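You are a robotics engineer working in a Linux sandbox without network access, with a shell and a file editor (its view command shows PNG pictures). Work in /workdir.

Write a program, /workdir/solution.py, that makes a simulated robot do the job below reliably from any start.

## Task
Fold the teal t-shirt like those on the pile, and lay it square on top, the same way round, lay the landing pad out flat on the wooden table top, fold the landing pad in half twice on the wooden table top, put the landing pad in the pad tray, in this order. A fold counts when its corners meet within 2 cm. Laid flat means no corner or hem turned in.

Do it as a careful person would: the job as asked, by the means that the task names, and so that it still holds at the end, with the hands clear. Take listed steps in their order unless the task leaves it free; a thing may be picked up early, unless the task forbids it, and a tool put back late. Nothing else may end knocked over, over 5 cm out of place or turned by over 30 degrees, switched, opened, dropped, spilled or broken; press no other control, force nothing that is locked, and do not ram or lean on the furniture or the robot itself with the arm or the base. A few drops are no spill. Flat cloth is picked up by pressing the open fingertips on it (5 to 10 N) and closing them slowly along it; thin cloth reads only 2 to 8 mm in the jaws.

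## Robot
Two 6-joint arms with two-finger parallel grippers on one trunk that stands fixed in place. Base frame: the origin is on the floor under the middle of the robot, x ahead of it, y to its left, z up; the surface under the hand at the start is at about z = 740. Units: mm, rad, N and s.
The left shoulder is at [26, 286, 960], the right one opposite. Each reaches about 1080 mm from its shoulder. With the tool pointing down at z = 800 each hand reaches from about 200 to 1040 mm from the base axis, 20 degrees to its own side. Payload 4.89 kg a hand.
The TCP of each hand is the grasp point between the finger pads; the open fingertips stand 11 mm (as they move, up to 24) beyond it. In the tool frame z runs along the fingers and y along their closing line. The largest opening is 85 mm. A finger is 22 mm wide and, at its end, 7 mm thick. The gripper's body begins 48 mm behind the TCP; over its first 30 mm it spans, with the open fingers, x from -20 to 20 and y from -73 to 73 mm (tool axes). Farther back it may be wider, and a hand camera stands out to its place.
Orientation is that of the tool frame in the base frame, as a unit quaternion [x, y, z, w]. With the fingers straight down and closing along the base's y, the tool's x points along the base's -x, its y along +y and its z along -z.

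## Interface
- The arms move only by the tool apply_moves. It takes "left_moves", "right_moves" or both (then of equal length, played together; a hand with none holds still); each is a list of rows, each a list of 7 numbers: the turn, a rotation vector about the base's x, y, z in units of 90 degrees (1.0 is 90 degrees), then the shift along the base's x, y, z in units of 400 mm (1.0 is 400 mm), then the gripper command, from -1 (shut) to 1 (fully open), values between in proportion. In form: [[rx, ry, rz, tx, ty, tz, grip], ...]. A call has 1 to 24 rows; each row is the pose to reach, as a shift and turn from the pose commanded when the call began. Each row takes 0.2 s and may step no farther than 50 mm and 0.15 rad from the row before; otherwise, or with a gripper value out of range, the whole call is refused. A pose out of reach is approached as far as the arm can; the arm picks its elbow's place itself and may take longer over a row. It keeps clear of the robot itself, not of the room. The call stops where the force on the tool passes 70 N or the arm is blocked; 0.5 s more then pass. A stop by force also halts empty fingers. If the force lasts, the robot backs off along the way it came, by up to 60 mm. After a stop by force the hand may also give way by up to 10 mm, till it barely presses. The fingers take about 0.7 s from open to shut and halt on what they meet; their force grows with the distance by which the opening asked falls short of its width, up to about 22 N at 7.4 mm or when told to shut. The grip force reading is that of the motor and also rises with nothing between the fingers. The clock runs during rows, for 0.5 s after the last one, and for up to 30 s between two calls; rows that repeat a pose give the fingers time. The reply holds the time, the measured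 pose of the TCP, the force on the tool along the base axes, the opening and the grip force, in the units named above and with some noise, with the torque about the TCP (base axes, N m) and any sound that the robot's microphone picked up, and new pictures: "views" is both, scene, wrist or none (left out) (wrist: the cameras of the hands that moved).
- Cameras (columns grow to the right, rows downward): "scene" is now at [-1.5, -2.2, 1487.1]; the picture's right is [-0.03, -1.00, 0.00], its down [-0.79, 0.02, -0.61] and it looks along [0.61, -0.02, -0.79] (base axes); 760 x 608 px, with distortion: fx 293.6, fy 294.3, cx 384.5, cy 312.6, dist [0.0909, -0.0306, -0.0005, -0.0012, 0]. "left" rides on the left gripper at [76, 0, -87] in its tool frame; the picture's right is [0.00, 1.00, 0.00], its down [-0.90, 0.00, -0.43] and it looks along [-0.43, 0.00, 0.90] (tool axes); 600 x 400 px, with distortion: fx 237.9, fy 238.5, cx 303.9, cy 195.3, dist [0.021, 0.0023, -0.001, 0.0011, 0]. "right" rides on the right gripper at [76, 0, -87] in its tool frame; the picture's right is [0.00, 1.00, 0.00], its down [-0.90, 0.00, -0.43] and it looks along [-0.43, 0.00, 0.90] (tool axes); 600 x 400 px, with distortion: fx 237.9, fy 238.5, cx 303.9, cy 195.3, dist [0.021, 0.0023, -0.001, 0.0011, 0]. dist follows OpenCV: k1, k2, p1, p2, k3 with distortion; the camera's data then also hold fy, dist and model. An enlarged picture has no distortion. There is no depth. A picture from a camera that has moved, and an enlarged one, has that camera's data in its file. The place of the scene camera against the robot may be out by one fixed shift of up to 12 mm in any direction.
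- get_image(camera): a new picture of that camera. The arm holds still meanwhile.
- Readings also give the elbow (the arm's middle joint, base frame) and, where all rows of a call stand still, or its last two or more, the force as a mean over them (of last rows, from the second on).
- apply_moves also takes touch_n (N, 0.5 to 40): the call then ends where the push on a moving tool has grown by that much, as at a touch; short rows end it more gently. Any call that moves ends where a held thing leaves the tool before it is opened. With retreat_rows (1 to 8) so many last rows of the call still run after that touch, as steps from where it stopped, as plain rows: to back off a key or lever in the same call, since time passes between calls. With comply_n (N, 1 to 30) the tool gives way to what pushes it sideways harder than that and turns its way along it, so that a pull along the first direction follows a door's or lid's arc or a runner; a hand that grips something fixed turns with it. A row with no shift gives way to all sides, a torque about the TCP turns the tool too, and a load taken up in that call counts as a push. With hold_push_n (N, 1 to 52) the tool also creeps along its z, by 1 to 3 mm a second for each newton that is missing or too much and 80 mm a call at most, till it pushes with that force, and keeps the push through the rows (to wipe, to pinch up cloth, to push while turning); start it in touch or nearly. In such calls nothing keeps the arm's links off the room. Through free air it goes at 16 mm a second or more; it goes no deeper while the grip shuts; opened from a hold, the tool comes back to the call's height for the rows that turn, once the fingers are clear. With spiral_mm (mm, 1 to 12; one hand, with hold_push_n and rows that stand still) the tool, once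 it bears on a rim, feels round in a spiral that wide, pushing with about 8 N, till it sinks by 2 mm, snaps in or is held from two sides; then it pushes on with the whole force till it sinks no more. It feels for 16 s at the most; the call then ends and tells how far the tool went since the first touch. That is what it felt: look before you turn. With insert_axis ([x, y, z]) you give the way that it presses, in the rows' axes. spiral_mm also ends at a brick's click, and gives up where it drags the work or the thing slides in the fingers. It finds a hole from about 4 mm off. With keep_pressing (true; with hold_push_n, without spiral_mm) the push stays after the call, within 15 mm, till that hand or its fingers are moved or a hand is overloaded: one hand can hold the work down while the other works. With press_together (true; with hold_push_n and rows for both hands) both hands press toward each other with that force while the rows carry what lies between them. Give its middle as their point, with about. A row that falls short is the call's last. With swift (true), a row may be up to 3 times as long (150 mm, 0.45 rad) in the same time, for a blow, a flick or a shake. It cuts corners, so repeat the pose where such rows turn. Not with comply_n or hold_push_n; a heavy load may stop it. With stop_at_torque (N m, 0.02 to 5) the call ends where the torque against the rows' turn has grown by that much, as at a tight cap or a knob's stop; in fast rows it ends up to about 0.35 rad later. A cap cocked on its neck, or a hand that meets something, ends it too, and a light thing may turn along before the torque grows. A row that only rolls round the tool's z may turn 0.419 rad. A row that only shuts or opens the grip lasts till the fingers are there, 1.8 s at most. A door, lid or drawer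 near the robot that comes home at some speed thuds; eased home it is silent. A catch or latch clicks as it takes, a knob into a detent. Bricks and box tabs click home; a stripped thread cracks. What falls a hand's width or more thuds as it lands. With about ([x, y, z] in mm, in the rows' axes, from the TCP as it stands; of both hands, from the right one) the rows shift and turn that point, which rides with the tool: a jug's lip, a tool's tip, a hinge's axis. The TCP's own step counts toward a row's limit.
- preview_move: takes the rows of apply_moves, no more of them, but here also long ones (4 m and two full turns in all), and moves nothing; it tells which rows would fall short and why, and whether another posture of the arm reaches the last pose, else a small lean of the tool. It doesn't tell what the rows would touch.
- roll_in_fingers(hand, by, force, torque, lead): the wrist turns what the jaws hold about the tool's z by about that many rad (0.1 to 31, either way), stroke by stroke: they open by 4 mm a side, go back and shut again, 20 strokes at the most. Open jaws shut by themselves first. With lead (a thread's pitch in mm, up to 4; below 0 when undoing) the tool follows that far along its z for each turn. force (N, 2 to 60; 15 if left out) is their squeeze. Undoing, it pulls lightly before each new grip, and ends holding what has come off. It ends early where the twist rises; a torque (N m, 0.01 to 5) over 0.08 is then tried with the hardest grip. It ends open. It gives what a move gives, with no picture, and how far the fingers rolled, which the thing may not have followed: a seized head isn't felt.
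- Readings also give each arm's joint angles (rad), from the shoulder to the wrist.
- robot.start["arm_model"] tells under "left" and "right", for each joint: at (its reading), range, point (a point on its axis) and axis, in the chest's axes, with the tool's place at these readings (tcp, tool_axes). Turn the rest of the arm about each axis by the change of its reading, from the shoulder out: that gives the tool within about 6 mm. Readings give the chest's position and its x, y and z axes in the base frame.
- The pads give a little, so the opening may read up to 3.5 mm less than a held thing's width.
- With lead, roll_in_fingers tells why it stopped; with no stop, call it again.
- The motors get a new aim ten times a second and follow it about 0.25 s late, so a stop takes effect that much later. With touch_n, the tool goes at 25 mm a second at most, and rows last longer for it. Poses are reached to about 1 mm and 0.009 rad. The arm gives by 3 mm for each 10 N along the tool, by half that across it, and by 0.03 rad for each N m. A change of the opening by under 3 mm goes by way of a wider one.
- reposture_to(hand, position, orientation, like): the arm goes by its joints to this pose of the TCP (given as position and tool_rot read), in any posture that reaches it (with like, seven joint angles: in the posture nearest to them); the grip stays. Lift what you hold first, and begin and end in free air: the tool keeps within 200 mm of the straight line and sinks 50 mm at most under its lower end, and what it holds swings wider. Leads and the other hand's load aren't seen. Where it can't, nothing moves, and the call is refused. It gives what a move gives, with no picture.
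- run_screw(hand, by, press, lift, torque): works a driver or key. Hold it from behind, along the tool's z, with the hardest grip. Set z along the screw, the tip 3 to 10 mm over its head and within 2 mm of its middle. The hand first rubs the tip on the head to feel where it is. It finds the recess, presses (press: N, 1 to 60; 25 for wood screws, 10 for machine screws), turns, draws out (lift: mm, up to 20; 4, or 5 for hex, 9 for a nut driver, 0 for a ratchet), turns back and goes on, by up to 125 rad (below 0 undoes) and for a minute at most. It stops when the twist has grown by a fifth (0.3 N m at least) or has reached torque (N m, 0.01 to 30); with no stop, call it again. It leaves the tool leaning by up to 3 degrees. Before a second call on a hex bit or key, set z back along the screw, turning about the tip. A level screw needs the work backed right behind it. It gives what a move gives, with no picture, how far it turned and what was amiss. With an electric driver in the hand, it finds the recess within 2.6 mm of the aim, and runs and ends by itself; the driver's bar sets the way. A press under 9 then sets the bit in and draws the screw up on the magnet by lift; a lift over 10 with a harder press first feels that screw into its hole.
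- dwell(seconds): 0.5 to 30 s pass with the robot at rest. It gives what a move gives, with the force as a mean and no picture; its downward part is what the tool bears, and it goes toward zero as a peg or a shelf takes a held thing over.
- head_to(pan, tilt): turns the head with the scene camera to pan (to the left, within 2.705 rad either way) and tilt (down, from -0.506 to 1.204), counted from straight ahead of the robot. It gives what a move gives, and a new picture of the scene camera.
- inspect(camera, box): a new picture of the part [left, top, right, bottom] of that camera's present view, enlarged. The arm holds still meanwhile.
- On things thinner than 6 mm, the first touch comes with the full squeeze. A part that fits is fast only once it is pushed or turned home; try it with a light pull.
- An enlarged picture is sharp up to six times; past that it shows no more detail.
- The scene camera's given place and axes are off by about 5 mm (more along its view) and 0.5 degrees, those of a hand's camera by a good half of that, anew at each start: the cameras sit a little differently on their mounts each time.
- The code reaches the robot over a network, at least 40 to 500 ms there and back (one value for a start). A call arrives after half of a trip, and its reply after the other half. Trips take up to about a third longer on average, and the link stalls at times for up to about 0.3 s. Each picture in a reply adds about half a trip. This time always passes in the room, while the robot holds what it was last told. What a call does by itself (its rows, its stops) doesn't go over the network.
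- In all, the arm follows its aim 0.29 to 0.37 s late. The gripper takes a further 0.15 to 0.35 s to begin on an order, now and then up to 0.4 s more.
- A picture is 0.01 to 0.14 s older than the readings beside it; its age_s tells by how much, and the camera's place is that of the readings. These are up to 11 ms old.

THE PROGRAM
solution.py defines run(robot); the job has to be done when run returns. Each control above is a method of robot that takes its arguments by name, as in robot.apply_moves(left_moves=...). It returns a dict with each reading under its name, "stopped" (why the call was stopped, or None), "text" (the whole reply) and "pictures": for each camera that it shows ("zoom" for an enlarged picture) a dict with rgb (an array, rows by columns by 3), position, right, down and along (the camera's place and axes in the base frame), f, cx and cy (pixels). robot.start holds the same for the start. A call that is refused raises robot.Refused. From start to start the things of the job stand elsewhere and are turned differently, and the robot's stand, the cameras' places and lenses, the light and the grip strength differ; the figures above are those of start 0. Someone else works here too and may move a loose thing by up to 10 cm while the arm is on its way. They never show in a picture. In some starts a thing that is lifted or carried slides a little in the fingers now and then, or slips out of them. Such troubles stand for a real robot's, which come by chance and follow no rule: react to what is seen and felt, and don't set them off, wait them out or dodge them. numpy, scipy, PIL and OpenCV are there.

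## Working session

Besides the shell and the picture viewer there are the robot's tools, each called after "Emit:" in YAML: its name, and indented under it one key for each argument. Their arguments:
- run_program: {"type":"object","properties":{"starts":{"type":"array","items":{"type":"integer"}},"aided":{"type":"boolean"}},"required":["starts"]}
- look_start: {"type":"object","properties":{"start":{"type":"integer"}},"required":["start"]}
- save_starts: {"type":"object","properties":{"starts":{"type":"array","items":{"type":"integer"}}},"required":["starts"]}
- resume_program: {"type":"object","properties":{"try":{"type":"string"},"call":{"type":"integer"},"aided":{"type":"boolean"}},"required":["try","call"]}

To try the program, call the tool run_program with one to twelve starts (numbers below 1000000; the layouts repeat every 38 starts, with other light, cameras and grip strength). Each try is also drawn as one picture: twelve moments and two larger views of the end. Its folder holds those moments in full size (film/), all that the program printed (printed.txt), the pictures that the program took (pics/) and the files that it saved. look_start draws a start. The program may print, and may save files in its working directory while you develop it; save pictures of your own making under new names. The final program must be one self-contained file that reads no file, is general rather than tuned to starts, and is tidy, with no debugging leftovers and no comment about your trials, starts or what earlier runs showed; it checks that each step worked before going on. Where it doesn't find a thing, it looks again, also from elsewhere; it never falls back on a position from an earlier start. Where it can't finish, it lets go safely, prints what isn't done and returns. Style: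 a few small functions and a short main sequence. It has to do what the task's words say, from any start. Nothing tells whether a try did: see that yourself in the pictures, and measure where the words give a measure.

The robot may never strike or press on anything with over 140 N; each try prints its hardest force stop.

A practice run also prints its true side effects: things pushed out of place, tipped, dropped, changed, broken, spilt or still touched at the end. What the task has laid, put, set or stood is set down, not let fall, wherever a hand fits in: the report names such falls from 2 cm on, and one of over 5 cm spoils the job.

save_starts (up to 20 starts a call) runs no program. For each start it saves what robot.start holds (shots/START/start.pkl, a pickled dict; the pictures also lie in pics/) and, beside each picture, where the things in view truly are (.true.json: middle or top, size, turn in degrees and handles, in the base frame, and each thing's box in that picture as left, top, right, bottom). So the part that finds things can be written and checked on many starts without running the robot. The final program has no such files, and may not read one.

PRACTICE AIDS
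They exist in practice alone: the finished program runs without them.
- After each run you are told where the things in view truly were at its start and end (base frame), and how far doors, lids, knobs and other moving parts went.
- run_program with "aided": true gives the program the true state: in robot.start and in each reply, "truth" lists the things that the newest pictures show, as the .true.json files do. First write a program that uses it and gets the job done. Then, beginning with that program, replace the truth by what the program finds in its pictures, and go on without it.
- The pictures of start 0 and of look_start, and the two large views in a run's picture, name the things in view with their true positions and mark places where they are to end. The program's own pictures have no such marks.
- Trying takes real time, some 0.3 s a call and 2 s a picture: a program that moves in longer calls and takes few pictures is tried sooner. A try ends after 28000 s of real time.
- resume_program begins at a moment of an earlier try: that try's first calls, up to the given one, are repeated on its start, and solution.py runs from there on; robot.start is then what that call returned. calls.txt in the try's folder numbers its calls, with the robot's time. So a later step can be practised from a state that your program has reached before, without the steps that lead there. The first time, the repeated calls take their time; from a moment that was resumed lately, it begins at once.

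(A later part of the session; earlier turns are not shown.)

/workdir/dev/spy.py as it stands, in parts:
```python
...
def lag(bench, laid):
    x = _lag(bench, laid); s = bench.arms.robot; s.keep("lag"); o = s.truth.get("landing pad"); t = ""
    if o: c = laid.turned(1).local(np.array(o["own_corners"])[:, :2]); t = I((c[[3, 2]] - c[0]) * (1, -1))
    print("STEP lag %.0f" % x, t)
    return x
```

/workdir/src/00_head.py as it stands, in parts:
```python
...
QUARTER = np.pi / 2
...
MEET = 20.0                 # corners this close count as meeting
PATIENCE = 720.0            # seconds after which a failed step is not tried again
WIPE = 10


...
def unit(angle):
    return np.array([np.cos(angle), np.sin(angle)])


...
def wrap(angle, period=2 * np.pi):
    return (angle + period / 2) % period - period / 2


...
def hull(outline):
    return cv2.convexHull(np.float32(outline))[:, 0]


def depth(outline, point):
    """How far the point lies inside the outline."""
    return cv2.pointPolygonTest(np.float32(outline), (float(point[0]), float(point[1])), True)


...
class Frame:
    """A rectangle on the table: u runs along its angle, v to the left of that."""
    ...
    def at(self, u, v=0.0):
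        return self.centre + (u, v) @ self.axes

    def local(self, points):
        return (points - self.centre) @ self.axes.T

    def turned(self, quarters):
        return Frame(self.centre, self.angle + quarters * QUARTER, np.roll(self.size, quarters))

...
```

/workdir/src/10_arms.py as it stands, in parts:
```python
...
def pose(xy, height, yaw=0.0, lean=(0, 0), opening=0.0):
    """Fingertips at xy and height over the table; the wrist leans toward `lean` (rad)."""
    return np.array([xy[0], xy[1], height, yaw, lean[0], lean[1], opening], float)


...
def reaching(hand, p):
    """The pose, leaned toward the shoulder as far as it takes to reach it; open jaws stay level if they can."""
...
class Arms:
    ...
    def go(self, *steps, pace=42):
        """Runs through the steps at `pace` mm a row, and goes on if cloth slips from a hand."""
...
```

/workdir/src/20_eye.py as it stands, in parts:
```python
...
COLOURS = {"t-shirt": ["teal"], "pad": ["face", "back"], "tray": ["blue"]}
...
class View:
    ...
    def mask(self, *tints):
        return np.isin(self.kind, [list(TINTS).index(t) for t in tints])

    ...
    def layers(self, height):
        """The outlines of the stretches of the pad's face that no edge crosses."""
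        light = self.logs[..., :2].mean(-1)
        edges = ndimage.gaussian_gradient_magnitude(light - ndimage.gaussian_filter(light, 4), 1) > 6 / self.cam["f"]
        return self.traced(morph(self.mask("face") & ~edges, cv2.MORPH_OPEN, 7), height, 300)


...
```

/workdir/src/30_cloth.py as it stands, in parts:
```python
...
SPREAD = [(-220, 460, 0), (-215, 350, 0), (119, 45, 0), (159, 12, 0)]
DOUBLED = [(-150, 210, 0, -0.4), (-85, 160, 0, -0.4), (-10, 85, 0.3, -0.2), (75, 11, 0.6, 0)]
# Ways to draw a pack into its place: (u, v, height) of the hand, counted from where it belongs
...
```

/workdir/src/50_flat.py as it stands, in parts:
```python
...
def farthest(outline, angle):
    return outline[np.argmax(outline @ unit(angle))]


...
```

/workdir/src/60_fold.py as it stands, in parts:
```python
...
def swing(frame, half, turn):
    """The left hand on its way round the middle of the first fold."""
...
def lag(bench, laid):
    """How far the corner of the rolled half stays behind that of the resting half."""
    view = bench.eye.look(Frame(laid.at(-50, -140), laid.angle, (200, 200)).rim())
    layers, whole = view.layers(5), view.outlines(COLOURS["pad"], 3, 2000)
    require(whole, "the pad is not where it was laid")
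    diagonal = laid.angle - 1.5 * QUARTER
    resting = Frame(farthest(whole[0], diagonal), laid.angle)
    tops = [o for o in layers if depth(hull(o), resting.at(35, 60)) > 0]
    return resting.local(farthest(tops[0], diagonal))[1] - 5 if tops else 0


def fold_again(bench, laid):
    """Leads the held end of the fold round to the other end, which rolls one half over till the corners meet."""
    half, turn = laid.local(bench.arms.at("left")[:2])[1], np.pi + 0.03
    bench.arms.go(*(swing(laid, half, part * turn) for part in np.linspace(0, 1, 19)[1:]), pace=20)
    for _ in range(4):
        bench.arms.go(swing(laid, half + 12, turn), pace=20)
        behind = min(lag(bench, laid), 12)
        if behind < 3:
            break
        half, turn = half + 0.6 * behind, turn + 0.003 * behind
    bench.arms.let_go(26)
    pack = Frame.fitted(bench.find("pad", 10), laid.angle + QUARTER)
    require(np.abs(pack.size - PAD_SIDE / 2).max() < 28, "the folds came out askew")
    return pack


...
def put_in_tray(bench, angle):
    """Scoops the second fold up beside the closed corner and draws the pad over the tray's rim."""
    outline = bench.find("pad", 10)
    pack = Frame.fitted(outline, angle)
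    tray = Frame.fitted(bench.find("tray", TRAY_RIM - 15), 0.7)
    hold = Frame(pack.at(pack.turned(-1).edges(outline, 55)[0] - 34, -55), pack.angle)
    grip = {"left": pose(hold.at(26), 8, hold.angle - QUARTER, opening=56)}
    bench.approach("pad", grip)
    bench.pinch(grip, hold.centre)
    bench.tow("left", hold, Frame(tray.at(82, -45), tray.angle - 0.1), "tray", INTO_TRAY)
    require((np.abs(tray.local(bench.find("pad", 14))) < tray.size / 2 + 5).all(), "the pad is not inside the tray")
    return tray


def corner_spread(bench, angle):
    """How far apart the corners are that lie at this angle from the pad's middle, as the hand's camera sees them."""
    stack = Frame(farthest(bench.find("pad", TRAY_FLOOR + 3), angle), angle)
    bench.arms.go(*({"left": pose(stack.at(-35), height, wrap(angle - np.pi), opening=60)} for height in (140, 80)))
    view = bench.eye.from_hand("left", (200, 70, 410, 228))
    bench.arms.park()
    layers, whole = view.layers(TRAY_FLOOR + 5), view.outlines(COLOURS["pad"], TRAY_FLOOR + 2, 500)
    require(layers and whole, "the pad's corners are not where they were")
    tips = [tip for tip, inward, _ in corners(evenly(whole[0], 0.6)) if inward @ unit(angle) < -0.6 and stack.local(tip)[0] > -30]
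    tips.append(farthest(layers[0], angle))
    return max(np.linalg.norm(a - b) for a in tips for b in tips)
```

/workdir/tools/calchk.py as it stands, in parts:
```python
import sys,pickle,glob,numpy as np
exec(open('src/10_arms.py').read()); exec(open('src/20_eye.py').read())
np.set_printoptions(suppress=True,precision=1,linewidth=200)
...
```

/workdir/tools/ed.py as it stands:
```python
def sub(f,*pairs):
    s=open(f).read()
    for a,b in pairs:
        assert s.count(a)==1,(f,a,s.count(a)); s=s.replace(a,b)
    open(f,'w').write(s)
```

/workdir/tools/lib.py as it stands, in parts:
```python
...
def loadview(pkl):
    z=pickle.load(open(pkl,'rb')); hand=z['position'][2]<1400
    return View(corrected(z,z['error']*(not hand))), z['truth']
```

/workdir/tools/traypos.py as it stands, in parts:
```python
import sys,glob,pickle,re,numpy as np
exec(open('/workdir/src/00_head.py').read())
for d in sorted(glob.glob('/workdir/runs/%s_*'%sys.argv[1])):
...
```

```bash
cd /workdir && python3 - <<'EOF'
exec(open('tools/ed.py').read())
sub('src/00_head.py', ('WIPE = 10\n', ''))
sub('src/50_flat.py', (', WIPE)', ', 22 if holding else 10)'))
sub('src/20_eye.py', ('''of the pad's face that no edge crosses''', 'of the pad that no edge crosses'), ('self.mask("face") & ~edges', 'self.mask(*COLOURS["pad"]) & ~edges'))
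sub('src/30_cloth.py', ('DOUBLED = [(-150, 210, 0, -0.4), (-85, 160, 0, -0.4), (-10, 85, 0.3, -0.2)', 'DOUBLED = [(-150, 210, 0, -0.3), (-85, 160, 0, -0.3), (-10, 85, 0.3, -0.15)'))
sub('src/60_fold.py',
('''    diagonal = laid.angle - 1.5 * QUARTER
    resting = Frame(farthest(whole[0], diagonal), laid.angle)
    tops = [o for o in layers if depth(hull(o), resting.at(35, 60)) > 0]
    return resting.local(farthest(tops[0], diagonal))[1] - 5 if tops else 0
''','''    diagonal = laid.angle - 1.5 * QUARTER
    resting = Frame(farthest(whole[0], diagonal), diagonal)
    tops = [resting.local(farthest(o, diagonal)) for o in layers if depth(o, resting.at(-75)) > 0]
    return -tops[0][1] if tops and tops[0][0] > -45 else -MEET
'''),
('''    half, turn = laid.local(bench.arms.at("left")[:2])[1], np.pi + 0.03''','''    half, turn = laid.local(bench.arms.at("left")[:2])[1], np.pi'''),
('''    for _ in range(4):
        bench.arms.go(swing(laid, half + 12, turn), pace=20)
        behind = min(lag(bench, laid), 12)
        if behind < 3:
            break
        half, turn = half + 0.6 * behind, turn + 0.003 * behind
''','''    for _ in range(3):
        bench.arms.go(swing(laid, half + 18, turn), pace=20)
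        behind = lag(bench, laid) + 3
        if behind < 2.5:
            break
        turn += min(behind, 18) / (1.6 * half)
'''),
('TRAY_RIM - 15), 0.7)','TRAY_RIM - 15), 1.05)'),
('tips.append(farthest(layers[0], angle))','tips.append(farthest(layers[0], angle) + 2 * unit(angle))'))
EOF
python3 - <<'EOF'
exec(open('/workdir/tools/lib.py').read())
import types
for f in sorted(glob.glob('runs/081_*/*lag.pkl') + glob.glob('runs/080_*/*fold_again.pkl')):
    v, t = loadview(f); c = np.array(t['landing pad']['own_corners'])[:, :2]
    laid = Frame((0, 0), -0.55 if '113' in f else -0.7); d = (laid.turned(1).local(c[2]) - laid.turned(1).local(c[0])) * (1, -1)
    print(f[14:17], "%.0f/%.0f" % (lag(types.SimpleNamespace(eye=types.SimpleNamespace(look=lambda *a: v)), laid), (d[0] - d[1]) / 2 ** .5), end="; ")
print()
for k in range(38):
    f = [x for x in glob.glob('shots/*') if int(x.split('/')[1]) % 38 == k][0]
    T = {}
    for j in glob.glob(f + '/**/*.true.json', recursive=True):
        d = json.load(open(j))
        for o in d if isinstance(d, list) else d.get('things', []): T.setdefault(o['name'], {}).update(o)
    t = T['pad tray']; a = np.radians([v for kk, v in t.items() if 'turn' in kk or 'yaw' in kk][0]); a = 1.05 + wrap(a - 1.05, QUARTER)
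    tray = Frame(t['top'][:2], a); goal = Frame(tray.at(82, -45), a - 0.1); ru = np.clip(goal.local(np.array([570, -90]))[0] + 60, -310, -262)
    ps = [pose(goal.at(ru, -33 / 169 * ru), 58, goal.angle - QUARTER), pose(goal.centre, 12, goal.angle - QUARTER)]
    print("L%d %.2f" % (k, a), *["%d,%d~%.1f" % (*p[:2], np.linalg.norm(reaching("left", p)[4:6])) for p in ps], end=" | ")
EOF
echo "BUDGET = 480" > dev/x.py; tools/build.sh dev/spy.py dev/x.py
```

```text
153 0/1; 157 4/5; 158 -10/-9; 163 -6/-4; 166 3/3; 167 -8/-5; 175 -7/-7; 182 17/20; 183 -1/1; 188 -9/-5; 106 18/18; 106 3/4; 106 -6/-3; 113 0/0; 113 -9/-5; 182 2/3; 182 -9/-10; 76/ 5/5; 76/ -11/-12; 79/ -3/-2; 79/ -12/-12; 79/ -31/-28; 79/ -1/-46; 83/ 3/4; 83/ -8/-6; 88/ -4/-3; 88/ -8/-8; 
L0 1.73 898,111~0.0 941,424~0.0 | L1 1.59 622,143~0.0 708,447~0.0 | L2 0.30 578,267~0.0 894,268~0.0 | L3 1.59 825,31~0.0 911,335~0.0 | L4 0.45 676,117~0.0 988,168~0.2 | L5 1.47 667,62~0.0 789,353~0.0 | L6 0.44 590,438~0.0 903,483~0.0 | L7 1.68 764,171~0.0 823,482~0.0 | L8 1.26 619,179~0.0 800,439~0.0 | L9 1.47 761,162~0.0 883,453~0.0 | L10 1.55 805,107~0.0 902,408~0.0 | L11 1.22 734,141~0.0 923,394~0.0 | L12 1.48 828,228~0.0 945,521~0.0 | L13 1.29 812,157~0.0 983,423~0.1 | L14 1.48 672,274~0.0 789,567~0.0 | L15 0.68 562,169~0.0 855,288~0.0 | L16 1.80 874,176~0.0 895,492~0.0 | L17 1.66 832,164~0.0 896,473~0.0 | L18 1.40 758,17~0.0 900,299~0.0 | L19 1.27 691,190~0.0 867,453~0.0 | L20 0.31 724,259~0.0 1039,266~0.3 | L21 1.31 644,239~0.0 810,507~0.0 | L22 0.59 696,265~0.0 998,358~0.1 | L23 1.71 692,161~0.0 741,473~0.0 | L24 1.55 835,219~0.0 932,520~0.0 | L25 0.93 610,196~0.0 865,383~0.0 | L26 1.47 897,136~0.0 1019,427~0.2 | L27 1.62 610,286~0.0 685,593~0.0 | L28 1.22 691,75~0.0 880,328~0.0 | L29 1.41 631,94~0.0 769,378~0.0 | L30 0.54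 628,101~0.0 934,178~0.0 | L31 0.82 647,229~0.0 920,388~0.0 | L32 1.61 799,205~0.0 880,510~0.0 | L33 0.28 691,445~0.0 1007,441~0.2 | L34 1.64 775,182~0.0 845,490~0.0 | L35 1.66 800,155~0.0 864,464~0.0 | L36 1.45 804,90~0.0 931,379~0.0 | L37 1.66 907,2~0.1 971,311~0.0 | 1086 solution.py
```

```bash
cd /workdir; wc -l src/* solution.py; cat src/70_job.py
```

```text
   111 src/00_head.py
   179 src/10_arms.py
   162 src/20_eye.py
   148 src/30_cloth.py
    79 src/40_shirt.py
   177 src/50_flat.py
    85 src/60_fold.py
    33 src/70_job.py
  1086 solution.py
  2060 total
# ---------------------------------------------------------------- the job

def attempt(tries, step, bench, *known, undo=None):
    """Repeats a step till it works; after a failure the hands set down what they hold, and undo what was begun."""
    for go in range(1, tries + 1):
        try:
            if undo and go > 1:
                attempt(3, undo, bench)
            return step(bench, *known)
        except (Failed, bench.arms.robot.Refused) as why:
            print(f"{step.__name__}: {why}")
            bench.arms.put_down()
            require(go < tries and bench.arms.state["time_s"] < PATIENCE, why)


def run(robot):
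    bench = Bench(robot)
    to_do = ["fold the t-shirt", "lay it on the pile", "lay out and fold the landing pad", "put it in the tray"]
    try:
        pile = attempt(2, survey, bench)
        strip = attempt(3, fold_sides, bench, pile)
        shirt = attempt(3, fold_across, bench, strip, pile)
        to_do.pop(0)
        attempt(3, stack, bench, shirt)
        to_do.pop(0)
        angle = attempt(3, fold_pad, bench, undo=shake_out)
        to_do.pop(0)
        tray = attempt(3, put_in_tray, bench, angle)
        to_do = ["bring the pad's corners together in the tray"]
        require(attempt(2, corner_spread, bench, tray.angle + 1.5 * QUARTER) < MEET, "the pad's corners have come apart")
        print("The job is done.")
    except (Failed, robot.Refused) as why:
        print(f"Gave up, as {why}. Not done: {'; '.join(to_do)}.")
```

Emit:
run_program:
  starts: [190,191,193,197,213,217,220,221,222,227,195,206]
  aided: true

```text
start 190: the program ran to its end; ended at 337 s after 163 calls; force stops 0; side effects: none; picture: runs/082_start190/film.png
truly, at the start (base frame, mm): teal t-shirt middle [606.0, -300.0, 742.0], its own corners (two of the hem, then the upper outer ends) [[375.0, -133.0, 742.0], [375.0, -466.0, 742.0], [721.0, -552.0, 743.0], [721.0, -47.0, 743.0]], the middle of its top edge [809.0, -300.0, 742.0], 100% lying open; landing pad middle [520.0, 118.0, 741.0], its own corners [[302.0, 285.0, 731.0], [355.0, -93.0, 741.0], [729.0, -44.0, 744.0], [675.0, 334.0, 741.0]], 100% lying open; wooden table top top [705.0, -300.0, 740.0], turned -90.0 degrees; pad tray top [910.0, 336.0, 744.0], turned -171.0 degrees; folded teal t-shirt middle [545.0, -704.0, 771.0], turned -89.0 degrees; folded teal t-shirt middle [555.0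, -700.0, 750.0], turned -91.0 degrees
truly, at the end (base frame, mm): teal t-shirt middle [537.0, -696.0, 796.0], its own corners (two of the hem, then the upper outer ends) [[640.0, -643.0, 783.0], [618.0, -733.0, 788.0], [577.0, -687.0, 787.0], [593.0, -750.0, 812.0]], the middle of its top edge [647.0, -693.0, 783.0], 27% lying open; landing pad middle [909.0, 347.0, 749.0], its own corners [[837.0, 238.0, 747.0], [843.0, 242.0, 745.0], [843.0, 244.0, 750.0], [841.0, 243.0, 748.0]], 27% lying open; wooden table top top [705.0, -300.0, 740.0], turned -90.0 degrees; pad tray top [910.0, 336.0, 744.0], turned -171.0 degrees; folded teal t-shirt middle [545.0, -708.0, 771.0], turned -88.0 degrees; folded teal t-shirt middle [555.0, -701.0, 750.0], turned -91.0 degrees

start 191: the program ran to its end; ended at 312 s after 180 calls; force stops 0; side effects: none; picture: runs/082_start191/film.png
truly, at the start (base frame, mm): teal t-shirt middle [456.0, -250.0, 742.0], its own corners (two of the hem, then the upper outer ends) [[225.0, -83.0, 742.0], [225.0, -416.0, 742.0], [571.0, -502.0, 743.0], [571.0, 2.0, 743.0]], the middle of its top edge [659.0, -250.0, 742.0], 100% lying open; landing pad middle [353.0, 119.0, 755.0], its own corners [[246.0, 233.0, 754.0], [243.0, 23.0, 741.0], [459.0, 27.0, 741.0], [457.0, 218.0, 741.0]], 35% lying open; wooden table top top [555.0, -250.0, 740.0], turned -90.0 degrees; pad tray top [665.0, 365.0, 744.0], turned -89.0 degrees; pad tray middle [665.0, 365.0, 757.0], turned -89.0 degrees
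truly, at the end (base frame, mm): teal t-shirt middle [387.0, -647.0, 795.0], its own corners (two of the hem, then the upper outer ends) [[483.0, -605.0, 785.0], [433.0, -720.0, 783.0], [427.0, -630.0, 791.0], [434.0, -707.0, 815.0]], the middle of its top edge [496.0, -645.0, 783.0], 26% lying open; landing pad middle [674.0, 370.0, 748.0], its own corners [[608.0, 255.0, 751.0], [610.0, 264.0, 745.0], [606.0, 272.0, 750.0], [602.0, 270.0, 748.0]], 27% lying open; wooden table top top [555.0, -250.0, 740.0], turned -90.0 degrees; pad tray top [665.0, 365.0, 744.0], turned -89.0 degrees; folded teal t-shirt middle [395.0, -655.0, 771.0], turned -89.0 degrees; folded teal t-shirt middle [405.0, -651.0, 750.0], turned -91.0 degrees; pad tray middle [665.0, 365.0, 757.0], turned -89.0 degrees

start 193: the program ran to its end; ended at 285 s after 161 calls; force stops 0; side effects: none; picture: runs/082_start193/film.png
truly, at the start (base frame, mm): teal t-shirt middle [606.0, -150.0, 742.0], its own corners (two of the hem, then the upper outer ends) [[375.0, 17.0, 742.0], [375.0, -316.0, 742.0], [721.0, -402.0, 743.0], [721.0, 102.0, 743.0]], the middle of its top edge [809.0, -150.0, 742.0], 100% lying open; landing pad middle [483.0, 261.0, 739.0], its own corners [[313.0, 435.0, 686.0], [313.0, 56.0, 731.0], [686.0, 92.0, 748.0], [644.0, 471.0, 741.0]], 100% lying open; wooden table top top [705.0, -150.0, 740.0], turned -90.0 degrees; pad tray top [868.0, 253.0, 744.0], turned 1.0 degrees; pad tray middle [868.0, 253.0, 757.0], turned 1.0 degrees; folded teal t-shirt middle [545.0, -555.0, 771.0], turned -89.0 degrees; folded teal t-shirt middle [555.0, -551.0, 750.0], turned -91.0 degrees
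truly, at the end (base frame, mm): teal t-shirt middle [536.0, -558.0, 796.0], its own corners (two of the hem, then the upper outer ends) [[628.0, -506.0, 790.0], [617.0, -586.0, 786.0], [592.0, -577.0, 792.0], [580.0, -612.0, 802.0]], the middle of its top edge [648.0, -552.0, 783.0], 26% lying open; landing pad middle [870.0, 263.0, 748.0], its own corners [[786.0, 158.0, 747.0], [785.0, 171.0, 745.0], [792.0, 172.0, 750.0], [789.0, 169.0, 748.0]], 27% lying open; wooden table top top [705.0, -150.0, 740.0], turned -90.0 degrees; pad tray top [868.0, 253.0, 744.0], turned 1.0 degrees; folded teal t-shirt middle [545.0, -555.0, 771.0], turned -89.0 degrees; folded teal t-shirt middle [555.0, -551.0, 750.0], turned -91.0 degrees

start 197: the program ran to its end; ended at 314 s after 184 calls; force stops 0; side effects: none; picture: runs/082_start197/film.png
truly, at the start (base frame, mm): teal t-shirt middle [556.0, -200.0, 742.0], its own corners (two of the hem, then the upper outer ends) [[325.0, -33.0, 742.0], [325.0, -366.0, 742.0], [671.0, -452.0, 743.0], [671.0, 52.0, 743.0]], the middle of its top edge [759.0, -200.0, 742.0], 100% lying open; landing pad middle [432.0, 218.0, 739.0], its own corners [[259.0, 431.0, 727.0], [267.0, 52.0, 686.0], [598.0, 13.0, 749.0], [631.0, 393.0, 741.0]], 99% lying open; wooden table top top [655.0, -200.0, 740.0], turned -90.0 degrees; pad tray top [787.0, 396.0, 744.0], turned 6.0 degrees
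truly, at the end (base frame, mm): teal t-shirt middle [485.0, -600.0, 795.0], its own corners (two of the hem, then the upper outer ends) [[579.0, -542.0, 786.0], [569.0, -637.0, 793.0], [540.0, -576.0, 787.0], [535.0, -652.0, 801.0]], the middle of its top edge [597.0, -595.0, 783.0], 28% lying open; landing pad middle [780.0, 402.0, 748.0], its own corners [[710.0, 289.0, 747.0], [712.0, 299.0, 745.0], [709.0, 301.0, 750.0], [710.0, 301.0, 748.0]], 27% lying open; wooden table top top [655.0, -200.0, 740.0], turned -90.0 degrees; pad tray top [787.0, 396.0, 744.0], turned 6.0 degrees; folded teal t-shirt middle [495.0, -610.0, 771.0], turned -87.0 degrees; folded teal t-shirt middle [505.0, -601.0, 750.0], turned -91.0 degrees; pad tray middle [787.0, 396.0, 757.0], turned 6.0 degrees

start 213: the program ran to its end; ended at 444 s after 254 calls; force stops 0; side effects: none; picture: runs/082_start213/film.png
truly, at the start (base frame, mm): teal t-shirt middle [506.0, -250.0, 742.0], its own corners (two of the hem, then the upper outer ends) [[275.0, -83.0, 742.0], [275.0, -416.0, 742.0], [621.0, -502.0, 743.0], [621.0, 2.0, 743.0]], the middle of its top edge [709.0, -250.0, 742.0], 100% lying open; landing pad middle [403.0, 119.0, 755.0], its own corners [[296.0, 233.0, 754.0], [293.0, 23.0, 741.0], [509.0, 27.0, 741.0], [507.0, 218.0, 741.0]], 35% lying open; wooden table top top [605.0, -250.0, 740.0], turned -90.0 degrees; pad tray top [708.0, 386.0, 744.0], turned 8.0 degrees; pad tray middle [708.0, 386.0, 757.0], turned 8.0 degrees; folded teal t-shirt middle [445.0, -655.0, 771.0], turned -89.0 degrees; folded teal t-shirt middle [455.0, -651.0, 750.0], turned -91.0 degrees
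truly, at the end (base frame, mm): teal t-shirt middle [443.0, -649.0, 795.0], its own corners (two of the hem, then the upper outer ends) [[535.0, -602.0, 783.0], [516.0, -696.0, 783.0], [482.0, -643.0, 786.0], [487.0, -714.0, 811.0]], the middle of its top edge [552.0, -641.0, 783.0], 27% lying open; landing pad middle [700.0, 399.0, 749.0], its own corners [[628.0, 290.0, 747.0], [632.0, 297.0, 745.0], [631.0, 295.0, 750.0], [631.0, 293.0, 748.0]], 26% lying open; wooden table top top [605.0, -250.0, 740.0], turned -90.0 degrees; pad tray top [708.0, 386.0, 744.0], turned 8.0 degrees; folded teal t-shirt middle [445.0, -655.0, 771.0], turned -89.0 degrees; folded teal t-shirt middle [455.0, -651.0, 750.0], turned -91.0 degrees; pad tray middle [708.0, 386.0, 757.0], turned 8.0 degrees

start 217: the program ran to its end; ended at 421 s after 211 calls; force stops 0; side effects: none; picture: runs/082_start217/film.png
truly, at the start (base frame, mm): teal t-shirt middle [556.0, -150.0, 742.0], its own corners (two of the hem, then the upper outer ends) [[325.0, 17.0, 742.0], [325.0, -316.0, 742.0], [671.0, -402.0, 743.0], [671.0, 102.0, 743.0]], the middle of its top edge [759.0, -150.0, 742.0], 100% lying open; landing pad middle [453.0, 219.0, 755.0], its own corners [[346.0, 333.0, 754.0], [343.0, 123.0, 741.0], [559.0, 127.0, 741.0], [557.0, 318.0, 741.0]], 35% lying open; wooden table top top [655.0, -150.0, 740.0], turned -90.0 degrees; pad tray top [645.0, 509.0, 744.0], turned 3.0 degrees; pad tray middle [645.0, 509.0, 757.0], turned 3.0 degrees
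truly, at the end (base frame, mm): teal t-shirt middle [499.0, -547.0, 795.0], its own corners (two of the hem, then the upper outer ends) [[584.0, -514.0, 789.0], [576.0, -583.0, 800.0], [567.0, -555.0, 790.0], [525.0, -616.0, 804.0]], the middle of its top edge [608.0, -564.0, 781.0], 28% lying open; landing pad middle [650.0, 513.0, 748.0], its own corners [[589.0, 393.0, 747.0], [585.0, 409.0, 745.0], [591.0, 408.0, 750.0], [588.0, 406.0, 748.0]], 27% lying open; wooden table top top [655.0, -150.0, 740.0], turned -90.0 degrees; pad tray top [645.0, 509.0, 744.0], turned 3.0 degrees; folded teal t-shirt middle [495.0, -555.0, 771.0], turned -89.0 degrees; pad tray middle [645.0, 509.0, 757.0], turned 3.0 degrees; folded teal t-shirt middle [505.0, -551.0, 750.0], turned -91.0 degrees

start 220: the program ran to its end; ended at 327 s after 164 calls; force stops 0; side effects: none; picture: runs/082_start220/film.png
truly, at the start (base frame, mm): teal t-shirt middle [556.0, -300.0, 742.0], its own corners (two of the hem, then the upper outer ends) [[325.0, -133.0, 742.0], [325.0, -466.0, 742.0], [671.0, -552.0, 743.0], [671.0, -47.0, 743.0]], the middle of its top edge [759.0, -300.0, 742.0], 100% lying open; landing pad middle [453.0, 129.0, 740.0], its own corners [[252.0, 270.0, 687.0], [313.0, -99.0, 741.0], [680.0, -8.0, 741.0], [583.0, 361.0, 741.0]], 100% lying open; wooden table top top [655.0, -300.0, 740.0], turned -90.0 degrees; pad tray top [841.0, 175.0, 744.0], turned 31.0 degrees; pad tray middle [841.0, 175.0, 757.0], turned 31.0 degrees; folded teal t-shirt middle [495.0, -704.0, 771.0], turned -89.0 degrees; folded teal t-shirt middle [505.0, -700.0, 750.0], turned -91.0 degrees
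truly, at the end (base frame, mm): teal t-shirt middle [492.0, -696.0, 795.0], its own corners (two of the hem, then the upper outer ends) [[590.0, -677.0, 786.0], [578.0, -735.0, 783.0], [547.0, -690.0, 788.0], [553.0, -742.0, 807.0]], the middle of its top edge [599.0, -696.0, 783.0], 26% lying open; landing pad middle [852.0, 166.0, 749.0], its own corners [[719.0, 158.0, 746.0], [730.0, 170.0, 745.0], [729.0, 167.0, 750.0], [727.0, 165.0, 748.0]], 27% lying open; wooden table top top [655.0, -300.0, 740.0], turned -90.0 degrees; pad tray top [841.0, 175.0, 744.0], turned 31.0 degrees; folded teal t-shirt middle [495.0, -706.0, 771.0], turned -89.0 degrees; folded teal t-shirt middle [505.0, -701.0, 750.0], turned -91.0 degrees

start 221: the program ran to its end; ended at 411 s after 215 calls; force stops 0; side effects: none; picture: runs/082_start221/film.png
truly, at the start (base frame, mm): teal t-shirt middle [556.0, -200.0, 742.0], its own corners (two of the hem, then the upper outer ends) [[325.0, -33.0, 742.0], [325.0, -366.0, 742.0], [671.0, -452.0, 743.0], [671.0, 52.0, 743.0]], the middle of its top edge [759.0, -200.0, 742.0], 100% lying open; landing pad middle [427.0, 232.0, 737.0], its own corners [[300.0, 479.0, 741.0], [268.0, 117.0, 649.0], [541.0, -6.0, 741.0], [658.0, 357.0, 748.0]], 97% lying open; wooden table top top [655.0, -200.0, 740.0], turned -90.0 degrees; pad tray top [832.0, 359.0, 744.0], turned 137.0 degrees; pad tray middle [832.0, 359.0, 757.0], turned 137.0 degrees; folded teal t-shirt middle [495.0, -605.0, 771.0], turned -89.0 degrees; folded teal t-shirt middle [505.0, -601.0, 750.0], turned -91.0 degrees
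truly, at the end (base frame, mm): teal t-shirt middle [489.0, -599.0, 795.0], its own corners (two of the hem, then the upper outer ends) [[588.0, -544.0, 791.0], [579.0, -635.0, 788.0], [549.0, -583.0, 787.0], [518.0, -659.0, 802.0]], the middle of its top edge [600.0, -610.0, 783.0], 27% lying open; landing pad middle [842.0, 363.0, 748.0], its own corners [[719.0, 314.0, 748.0], [726.0, 327.0, 745.0], [724.0, 326.0, 750.0], [723.0, 327.0, 748.0]], 27% lying open; wooden table top top [655.0, -200.0, 740.0], turned -90.0 degrees; pad tray top [832.0, 362.0, 744.0], turned 142.0 degrees; folded teal t-shirt middle [495.0, -605.0, 771.0], turned -89.0 degrees; folded teal t-shirt middle [505.0, -601.0, 750.0], turned -91.0 degrees

start 222: the program ran to its end; ended at 387 s after 208 calls; force stops 0; side effects: none; picture: runs/082_start222/film.png
truly, at the start (base frame, mm): teal t-shirt middle [656.0, -150.0, 742.0], its own corners (two of the hem, then the upper outer ends) [[425.0, 17.0, 742.0], [425.0, -316.0, 742.0], [771.0, -402.0, 743.0], [771.0, 102.0, 743.0]], the middle of its top edge [859.0, -150.0, 742.0], 100% lying open; landing pad middle [553.0, 219.0, 755.0], its own corners [[446.0, 333.0, 754.0], [443.0, 123.0, 741.0], [659.0, 127.0, 741.0], [657.0, 318.0, 741.0]], 35% lying open; wooden table top top [755.0, -150.0, 740.0], turned -90.0 degrees; pad tray top [838.0, 427.0, 744.0], turned 2.0 degrees; pad tray middle [838.0, 427.0, 757.0], turned 2.0 degrees
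truly, at the end (base frame, mm): teal t-shirt middle [594.0, -556.0, 795.0], its own corners (two of the hem, then the upper outer ends) [[693.0, -506.0, 783.0], [677.0, -604.0, 789.0], [651.0, -536.0, 787.0], [636.0, -621.0, 808.0]], the middle of its top edge [706.0, -556.0, 783.0], 28% lying open; landing pad middle [834.0, 444.0, 748.0], its own corners [[747.0, 350.0, 747.0], [752.0, 356.0, 745.0], [749.0, 352.0, 749.0], [745.0, 353.0, 748.0]], 26% lying open; wooden table top top [755.0, -150.0, 740.0], turned -90.0 degrees; pad tray top [838.0, 427.0, 744.0], turned 2.0 degrees; folded teal t-shirt middle [595.0, -555.0, 771.0], turned -89.0 degrees; folded teal t-shirt middle [605.0, -551.0, 750.0], turned -91.0 degrees; pad tray middle [838.0, 427.0, 757.0], turned 2.0 degrees

start 227: the program ran to its end; ended at 347 s after 195 calls; force stops 0; side effects: none; picture: runs/082_start227/film.png
truly, at the start (base frame, mm): teal t-shirt middle [656.0, -300.0, 742.0], its own corners (two of the hem, then the upper outer ends) [[425.0, -133.0, 742.0], [425.0, -466.0, 742.0], [771.0, -552.0, 743.0], [771.0, -48.0, 743.0]], the middle of its top edge [859.0, -300.0, 742.0], 100% lying open; landing pad middle [568.0, 107.0, 741.0], its own corners [[369.0, 299.0, 741.0], [380.0, -83.0, 741.0], [758.0, -78.0, 749.0], [747.0, 303.0, 741.0]], 100% lying open; wooden table top top [755.0, -300.0, 740.0], turned -90.0 degrees; pad tray top [934.0, 226.0, 744.0], turned -175.0 degrees; folded teal t-shirt middle [595.0, -705.0, 771.0], turned -89.0 degrees; folded teal t-shirt middle [605.0, -701.0, 750.0], turned -91.0 degrees
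truly, at the end (base frame, mm): teal t-shirt middle [590.0, -690.0, 794.0], its own corners (two of the hem, then the upper outer ends) [[688.0, -638.0, 783.0], [678.0, -727.0, 791.0], [645.0, -673.0, 787.0], [652.0, -742.0, 812.0]], the middle of its top edge [698.0, -693.0, 784.0], 28% lying open; landing pad middle [938.0, 230.0, 748.0], its own corners [[863.0, 117.0, 747.0], [860.0, 131.0, 745.0], [864.0, 132.0, 751.0], [865.0, 138.0, 748.0]], 27% lying open; wooden table top top [755.0, -300.0, 740.0], turned -90.0 degrees; pad tray top [934.0, 226.0, 744.0], turned -175.0 degrees; folded teal t-shirt middle [595.0, -705.0, 771.0], turned -89.0 degrees; folded teal t-shirt middle [605.0, -701.0, 750.0], turned -91.0 degrees

start 195: the program ran to its end; ended at 454 s after 211 calls; force stops 0; side effects: none; picture: runs/082_start195/film.png
truly, at the start (base frame, mm): teal t-shirt middle [556.0, -250.0, 742.0], its own corners (two of the hem, then the upper outer ends) [[325.0, -83.0, 742.0], [325.0, -416.0, 742.0], [671.0, -502.0, 743.0], [671.0, 2.0, 743.0]], the middle of its top edge [759.0, -250.0, 742.0], 100% lying open; landing pad middle [453.0, 119.0, 755.0], its own corners [[346.0, 233.0, 754.0], [343.0, 23.0, 741.0], [559.0, 27.0, 741.0], [557.0, 218.0, 741.0]], 35% lying open; wooden table top top [655.0, -250.0, 740.0], turned -90.0 degrees; pad tray top [736.0, 277.0, 744.0], turned 84.0 degrees; pad tray middle [736.0, 277.0, 757.0], turned 84.0 degrees
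truly, at the end (base frame, mm): teal t-shirt middle [493.0, -651.0, 796.0], its own corners (two of the hem, then the upper outer ends) [[598.0, -617.0, 784.0], [560.0, -694.0, 789.0], [537.0, -645.0, 786.0], [529.0, -712.0, 805.0]], the middle of its top edge [603.0, -658.0, 783.0], 27% lying open; landing pad middle [754.0, 293.0, 749.0], its own corners [[684.0, 200.0, 773.0], [682.0, 200.0, 757.0], [680.0, 201.0, 772.0], [677.0, 203.0, 769.0]], 26% lying open; wooden table top top [655.0, -250.0, 740.0], turned -90.0 degrees; pad tray top [749.0, 324.0, 744.0], turned 86.0 degrees; folded teal t-shirt middle [495.0, -655.0, 771.0], turned -89.0 degrees; folded teal t-shirt middle [505.0, -651.0, 750.0], turned -91.0 degrees; pad tray middle [749.0, 324.0, 757.0], turned 86.0 degrees

start 206: the program ran to its end; ended at 322 s after 173 calls; force stops 0; side effects: none; picture: runs/082_start206/film.png
truly, at the start (base frame, mm): teal t-shirt middle [606.0, -200.0, 742.0], its own corners (two of the hem, then the upper outer ends) [[375.0, -33.0, 742.0], [375.0, -366.0, 742.0], [721.0, -452.0, 743.0], [721.0, 52.0, 743.0]], the middle of its top edge [809.0, -200.0, 742.0], 100% lying open; landing pad middle [511.0, 218.0, 741.0], its own corners [[309.0, 405.0, 733.0], [327.0, 24.0, 741.0], [705.0, 38.0, 751.0], [685.0, 418.0, 741.0]], 100% lying open; wooden table top top [705.0, -200.0, 740.0], turned -90.0 degrees; pad tray top [870.0, 402.0, 744.0], turned 13.0 degrees; pad tray middle [870.0, 402.0, 757.0], turned 13.0 degrees
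truly, at the end (base frame, mm): teal t-shirt middle [540.0, -594.0, 794.0], its own corners (two of the hem, then the upper outer ends) [[631.0, -527.0, 785.0], [616.0, -616.0, 785.0], [611.0, -575.0, 790.0], [596.0, -652.0, 812.0]], the middle of its top edge [650.0, -587.0, 783.0], 28% lying open; landing pad middle [877.0, 408.0, 748.0], its own corners [[835.0, 283.0, 747.0], [833.0, 294.0, 745.0], [828.0, 294.0, 749.0], [828.0, 293.0, 748.0]], 27% lying open; wooden table top top [705.0, -200.0, 740.0], turned -90.0 degrees; pad tray top [870.0, 402.0, 744.0], turned 13.0 degrees; folded teal t-shirt middle [545.0, -605.0, 771.0], turned -89.0 degrees; folded teal t-shirt middle [555.0, -601.0, 750.0], turned -91.0 degrees
```

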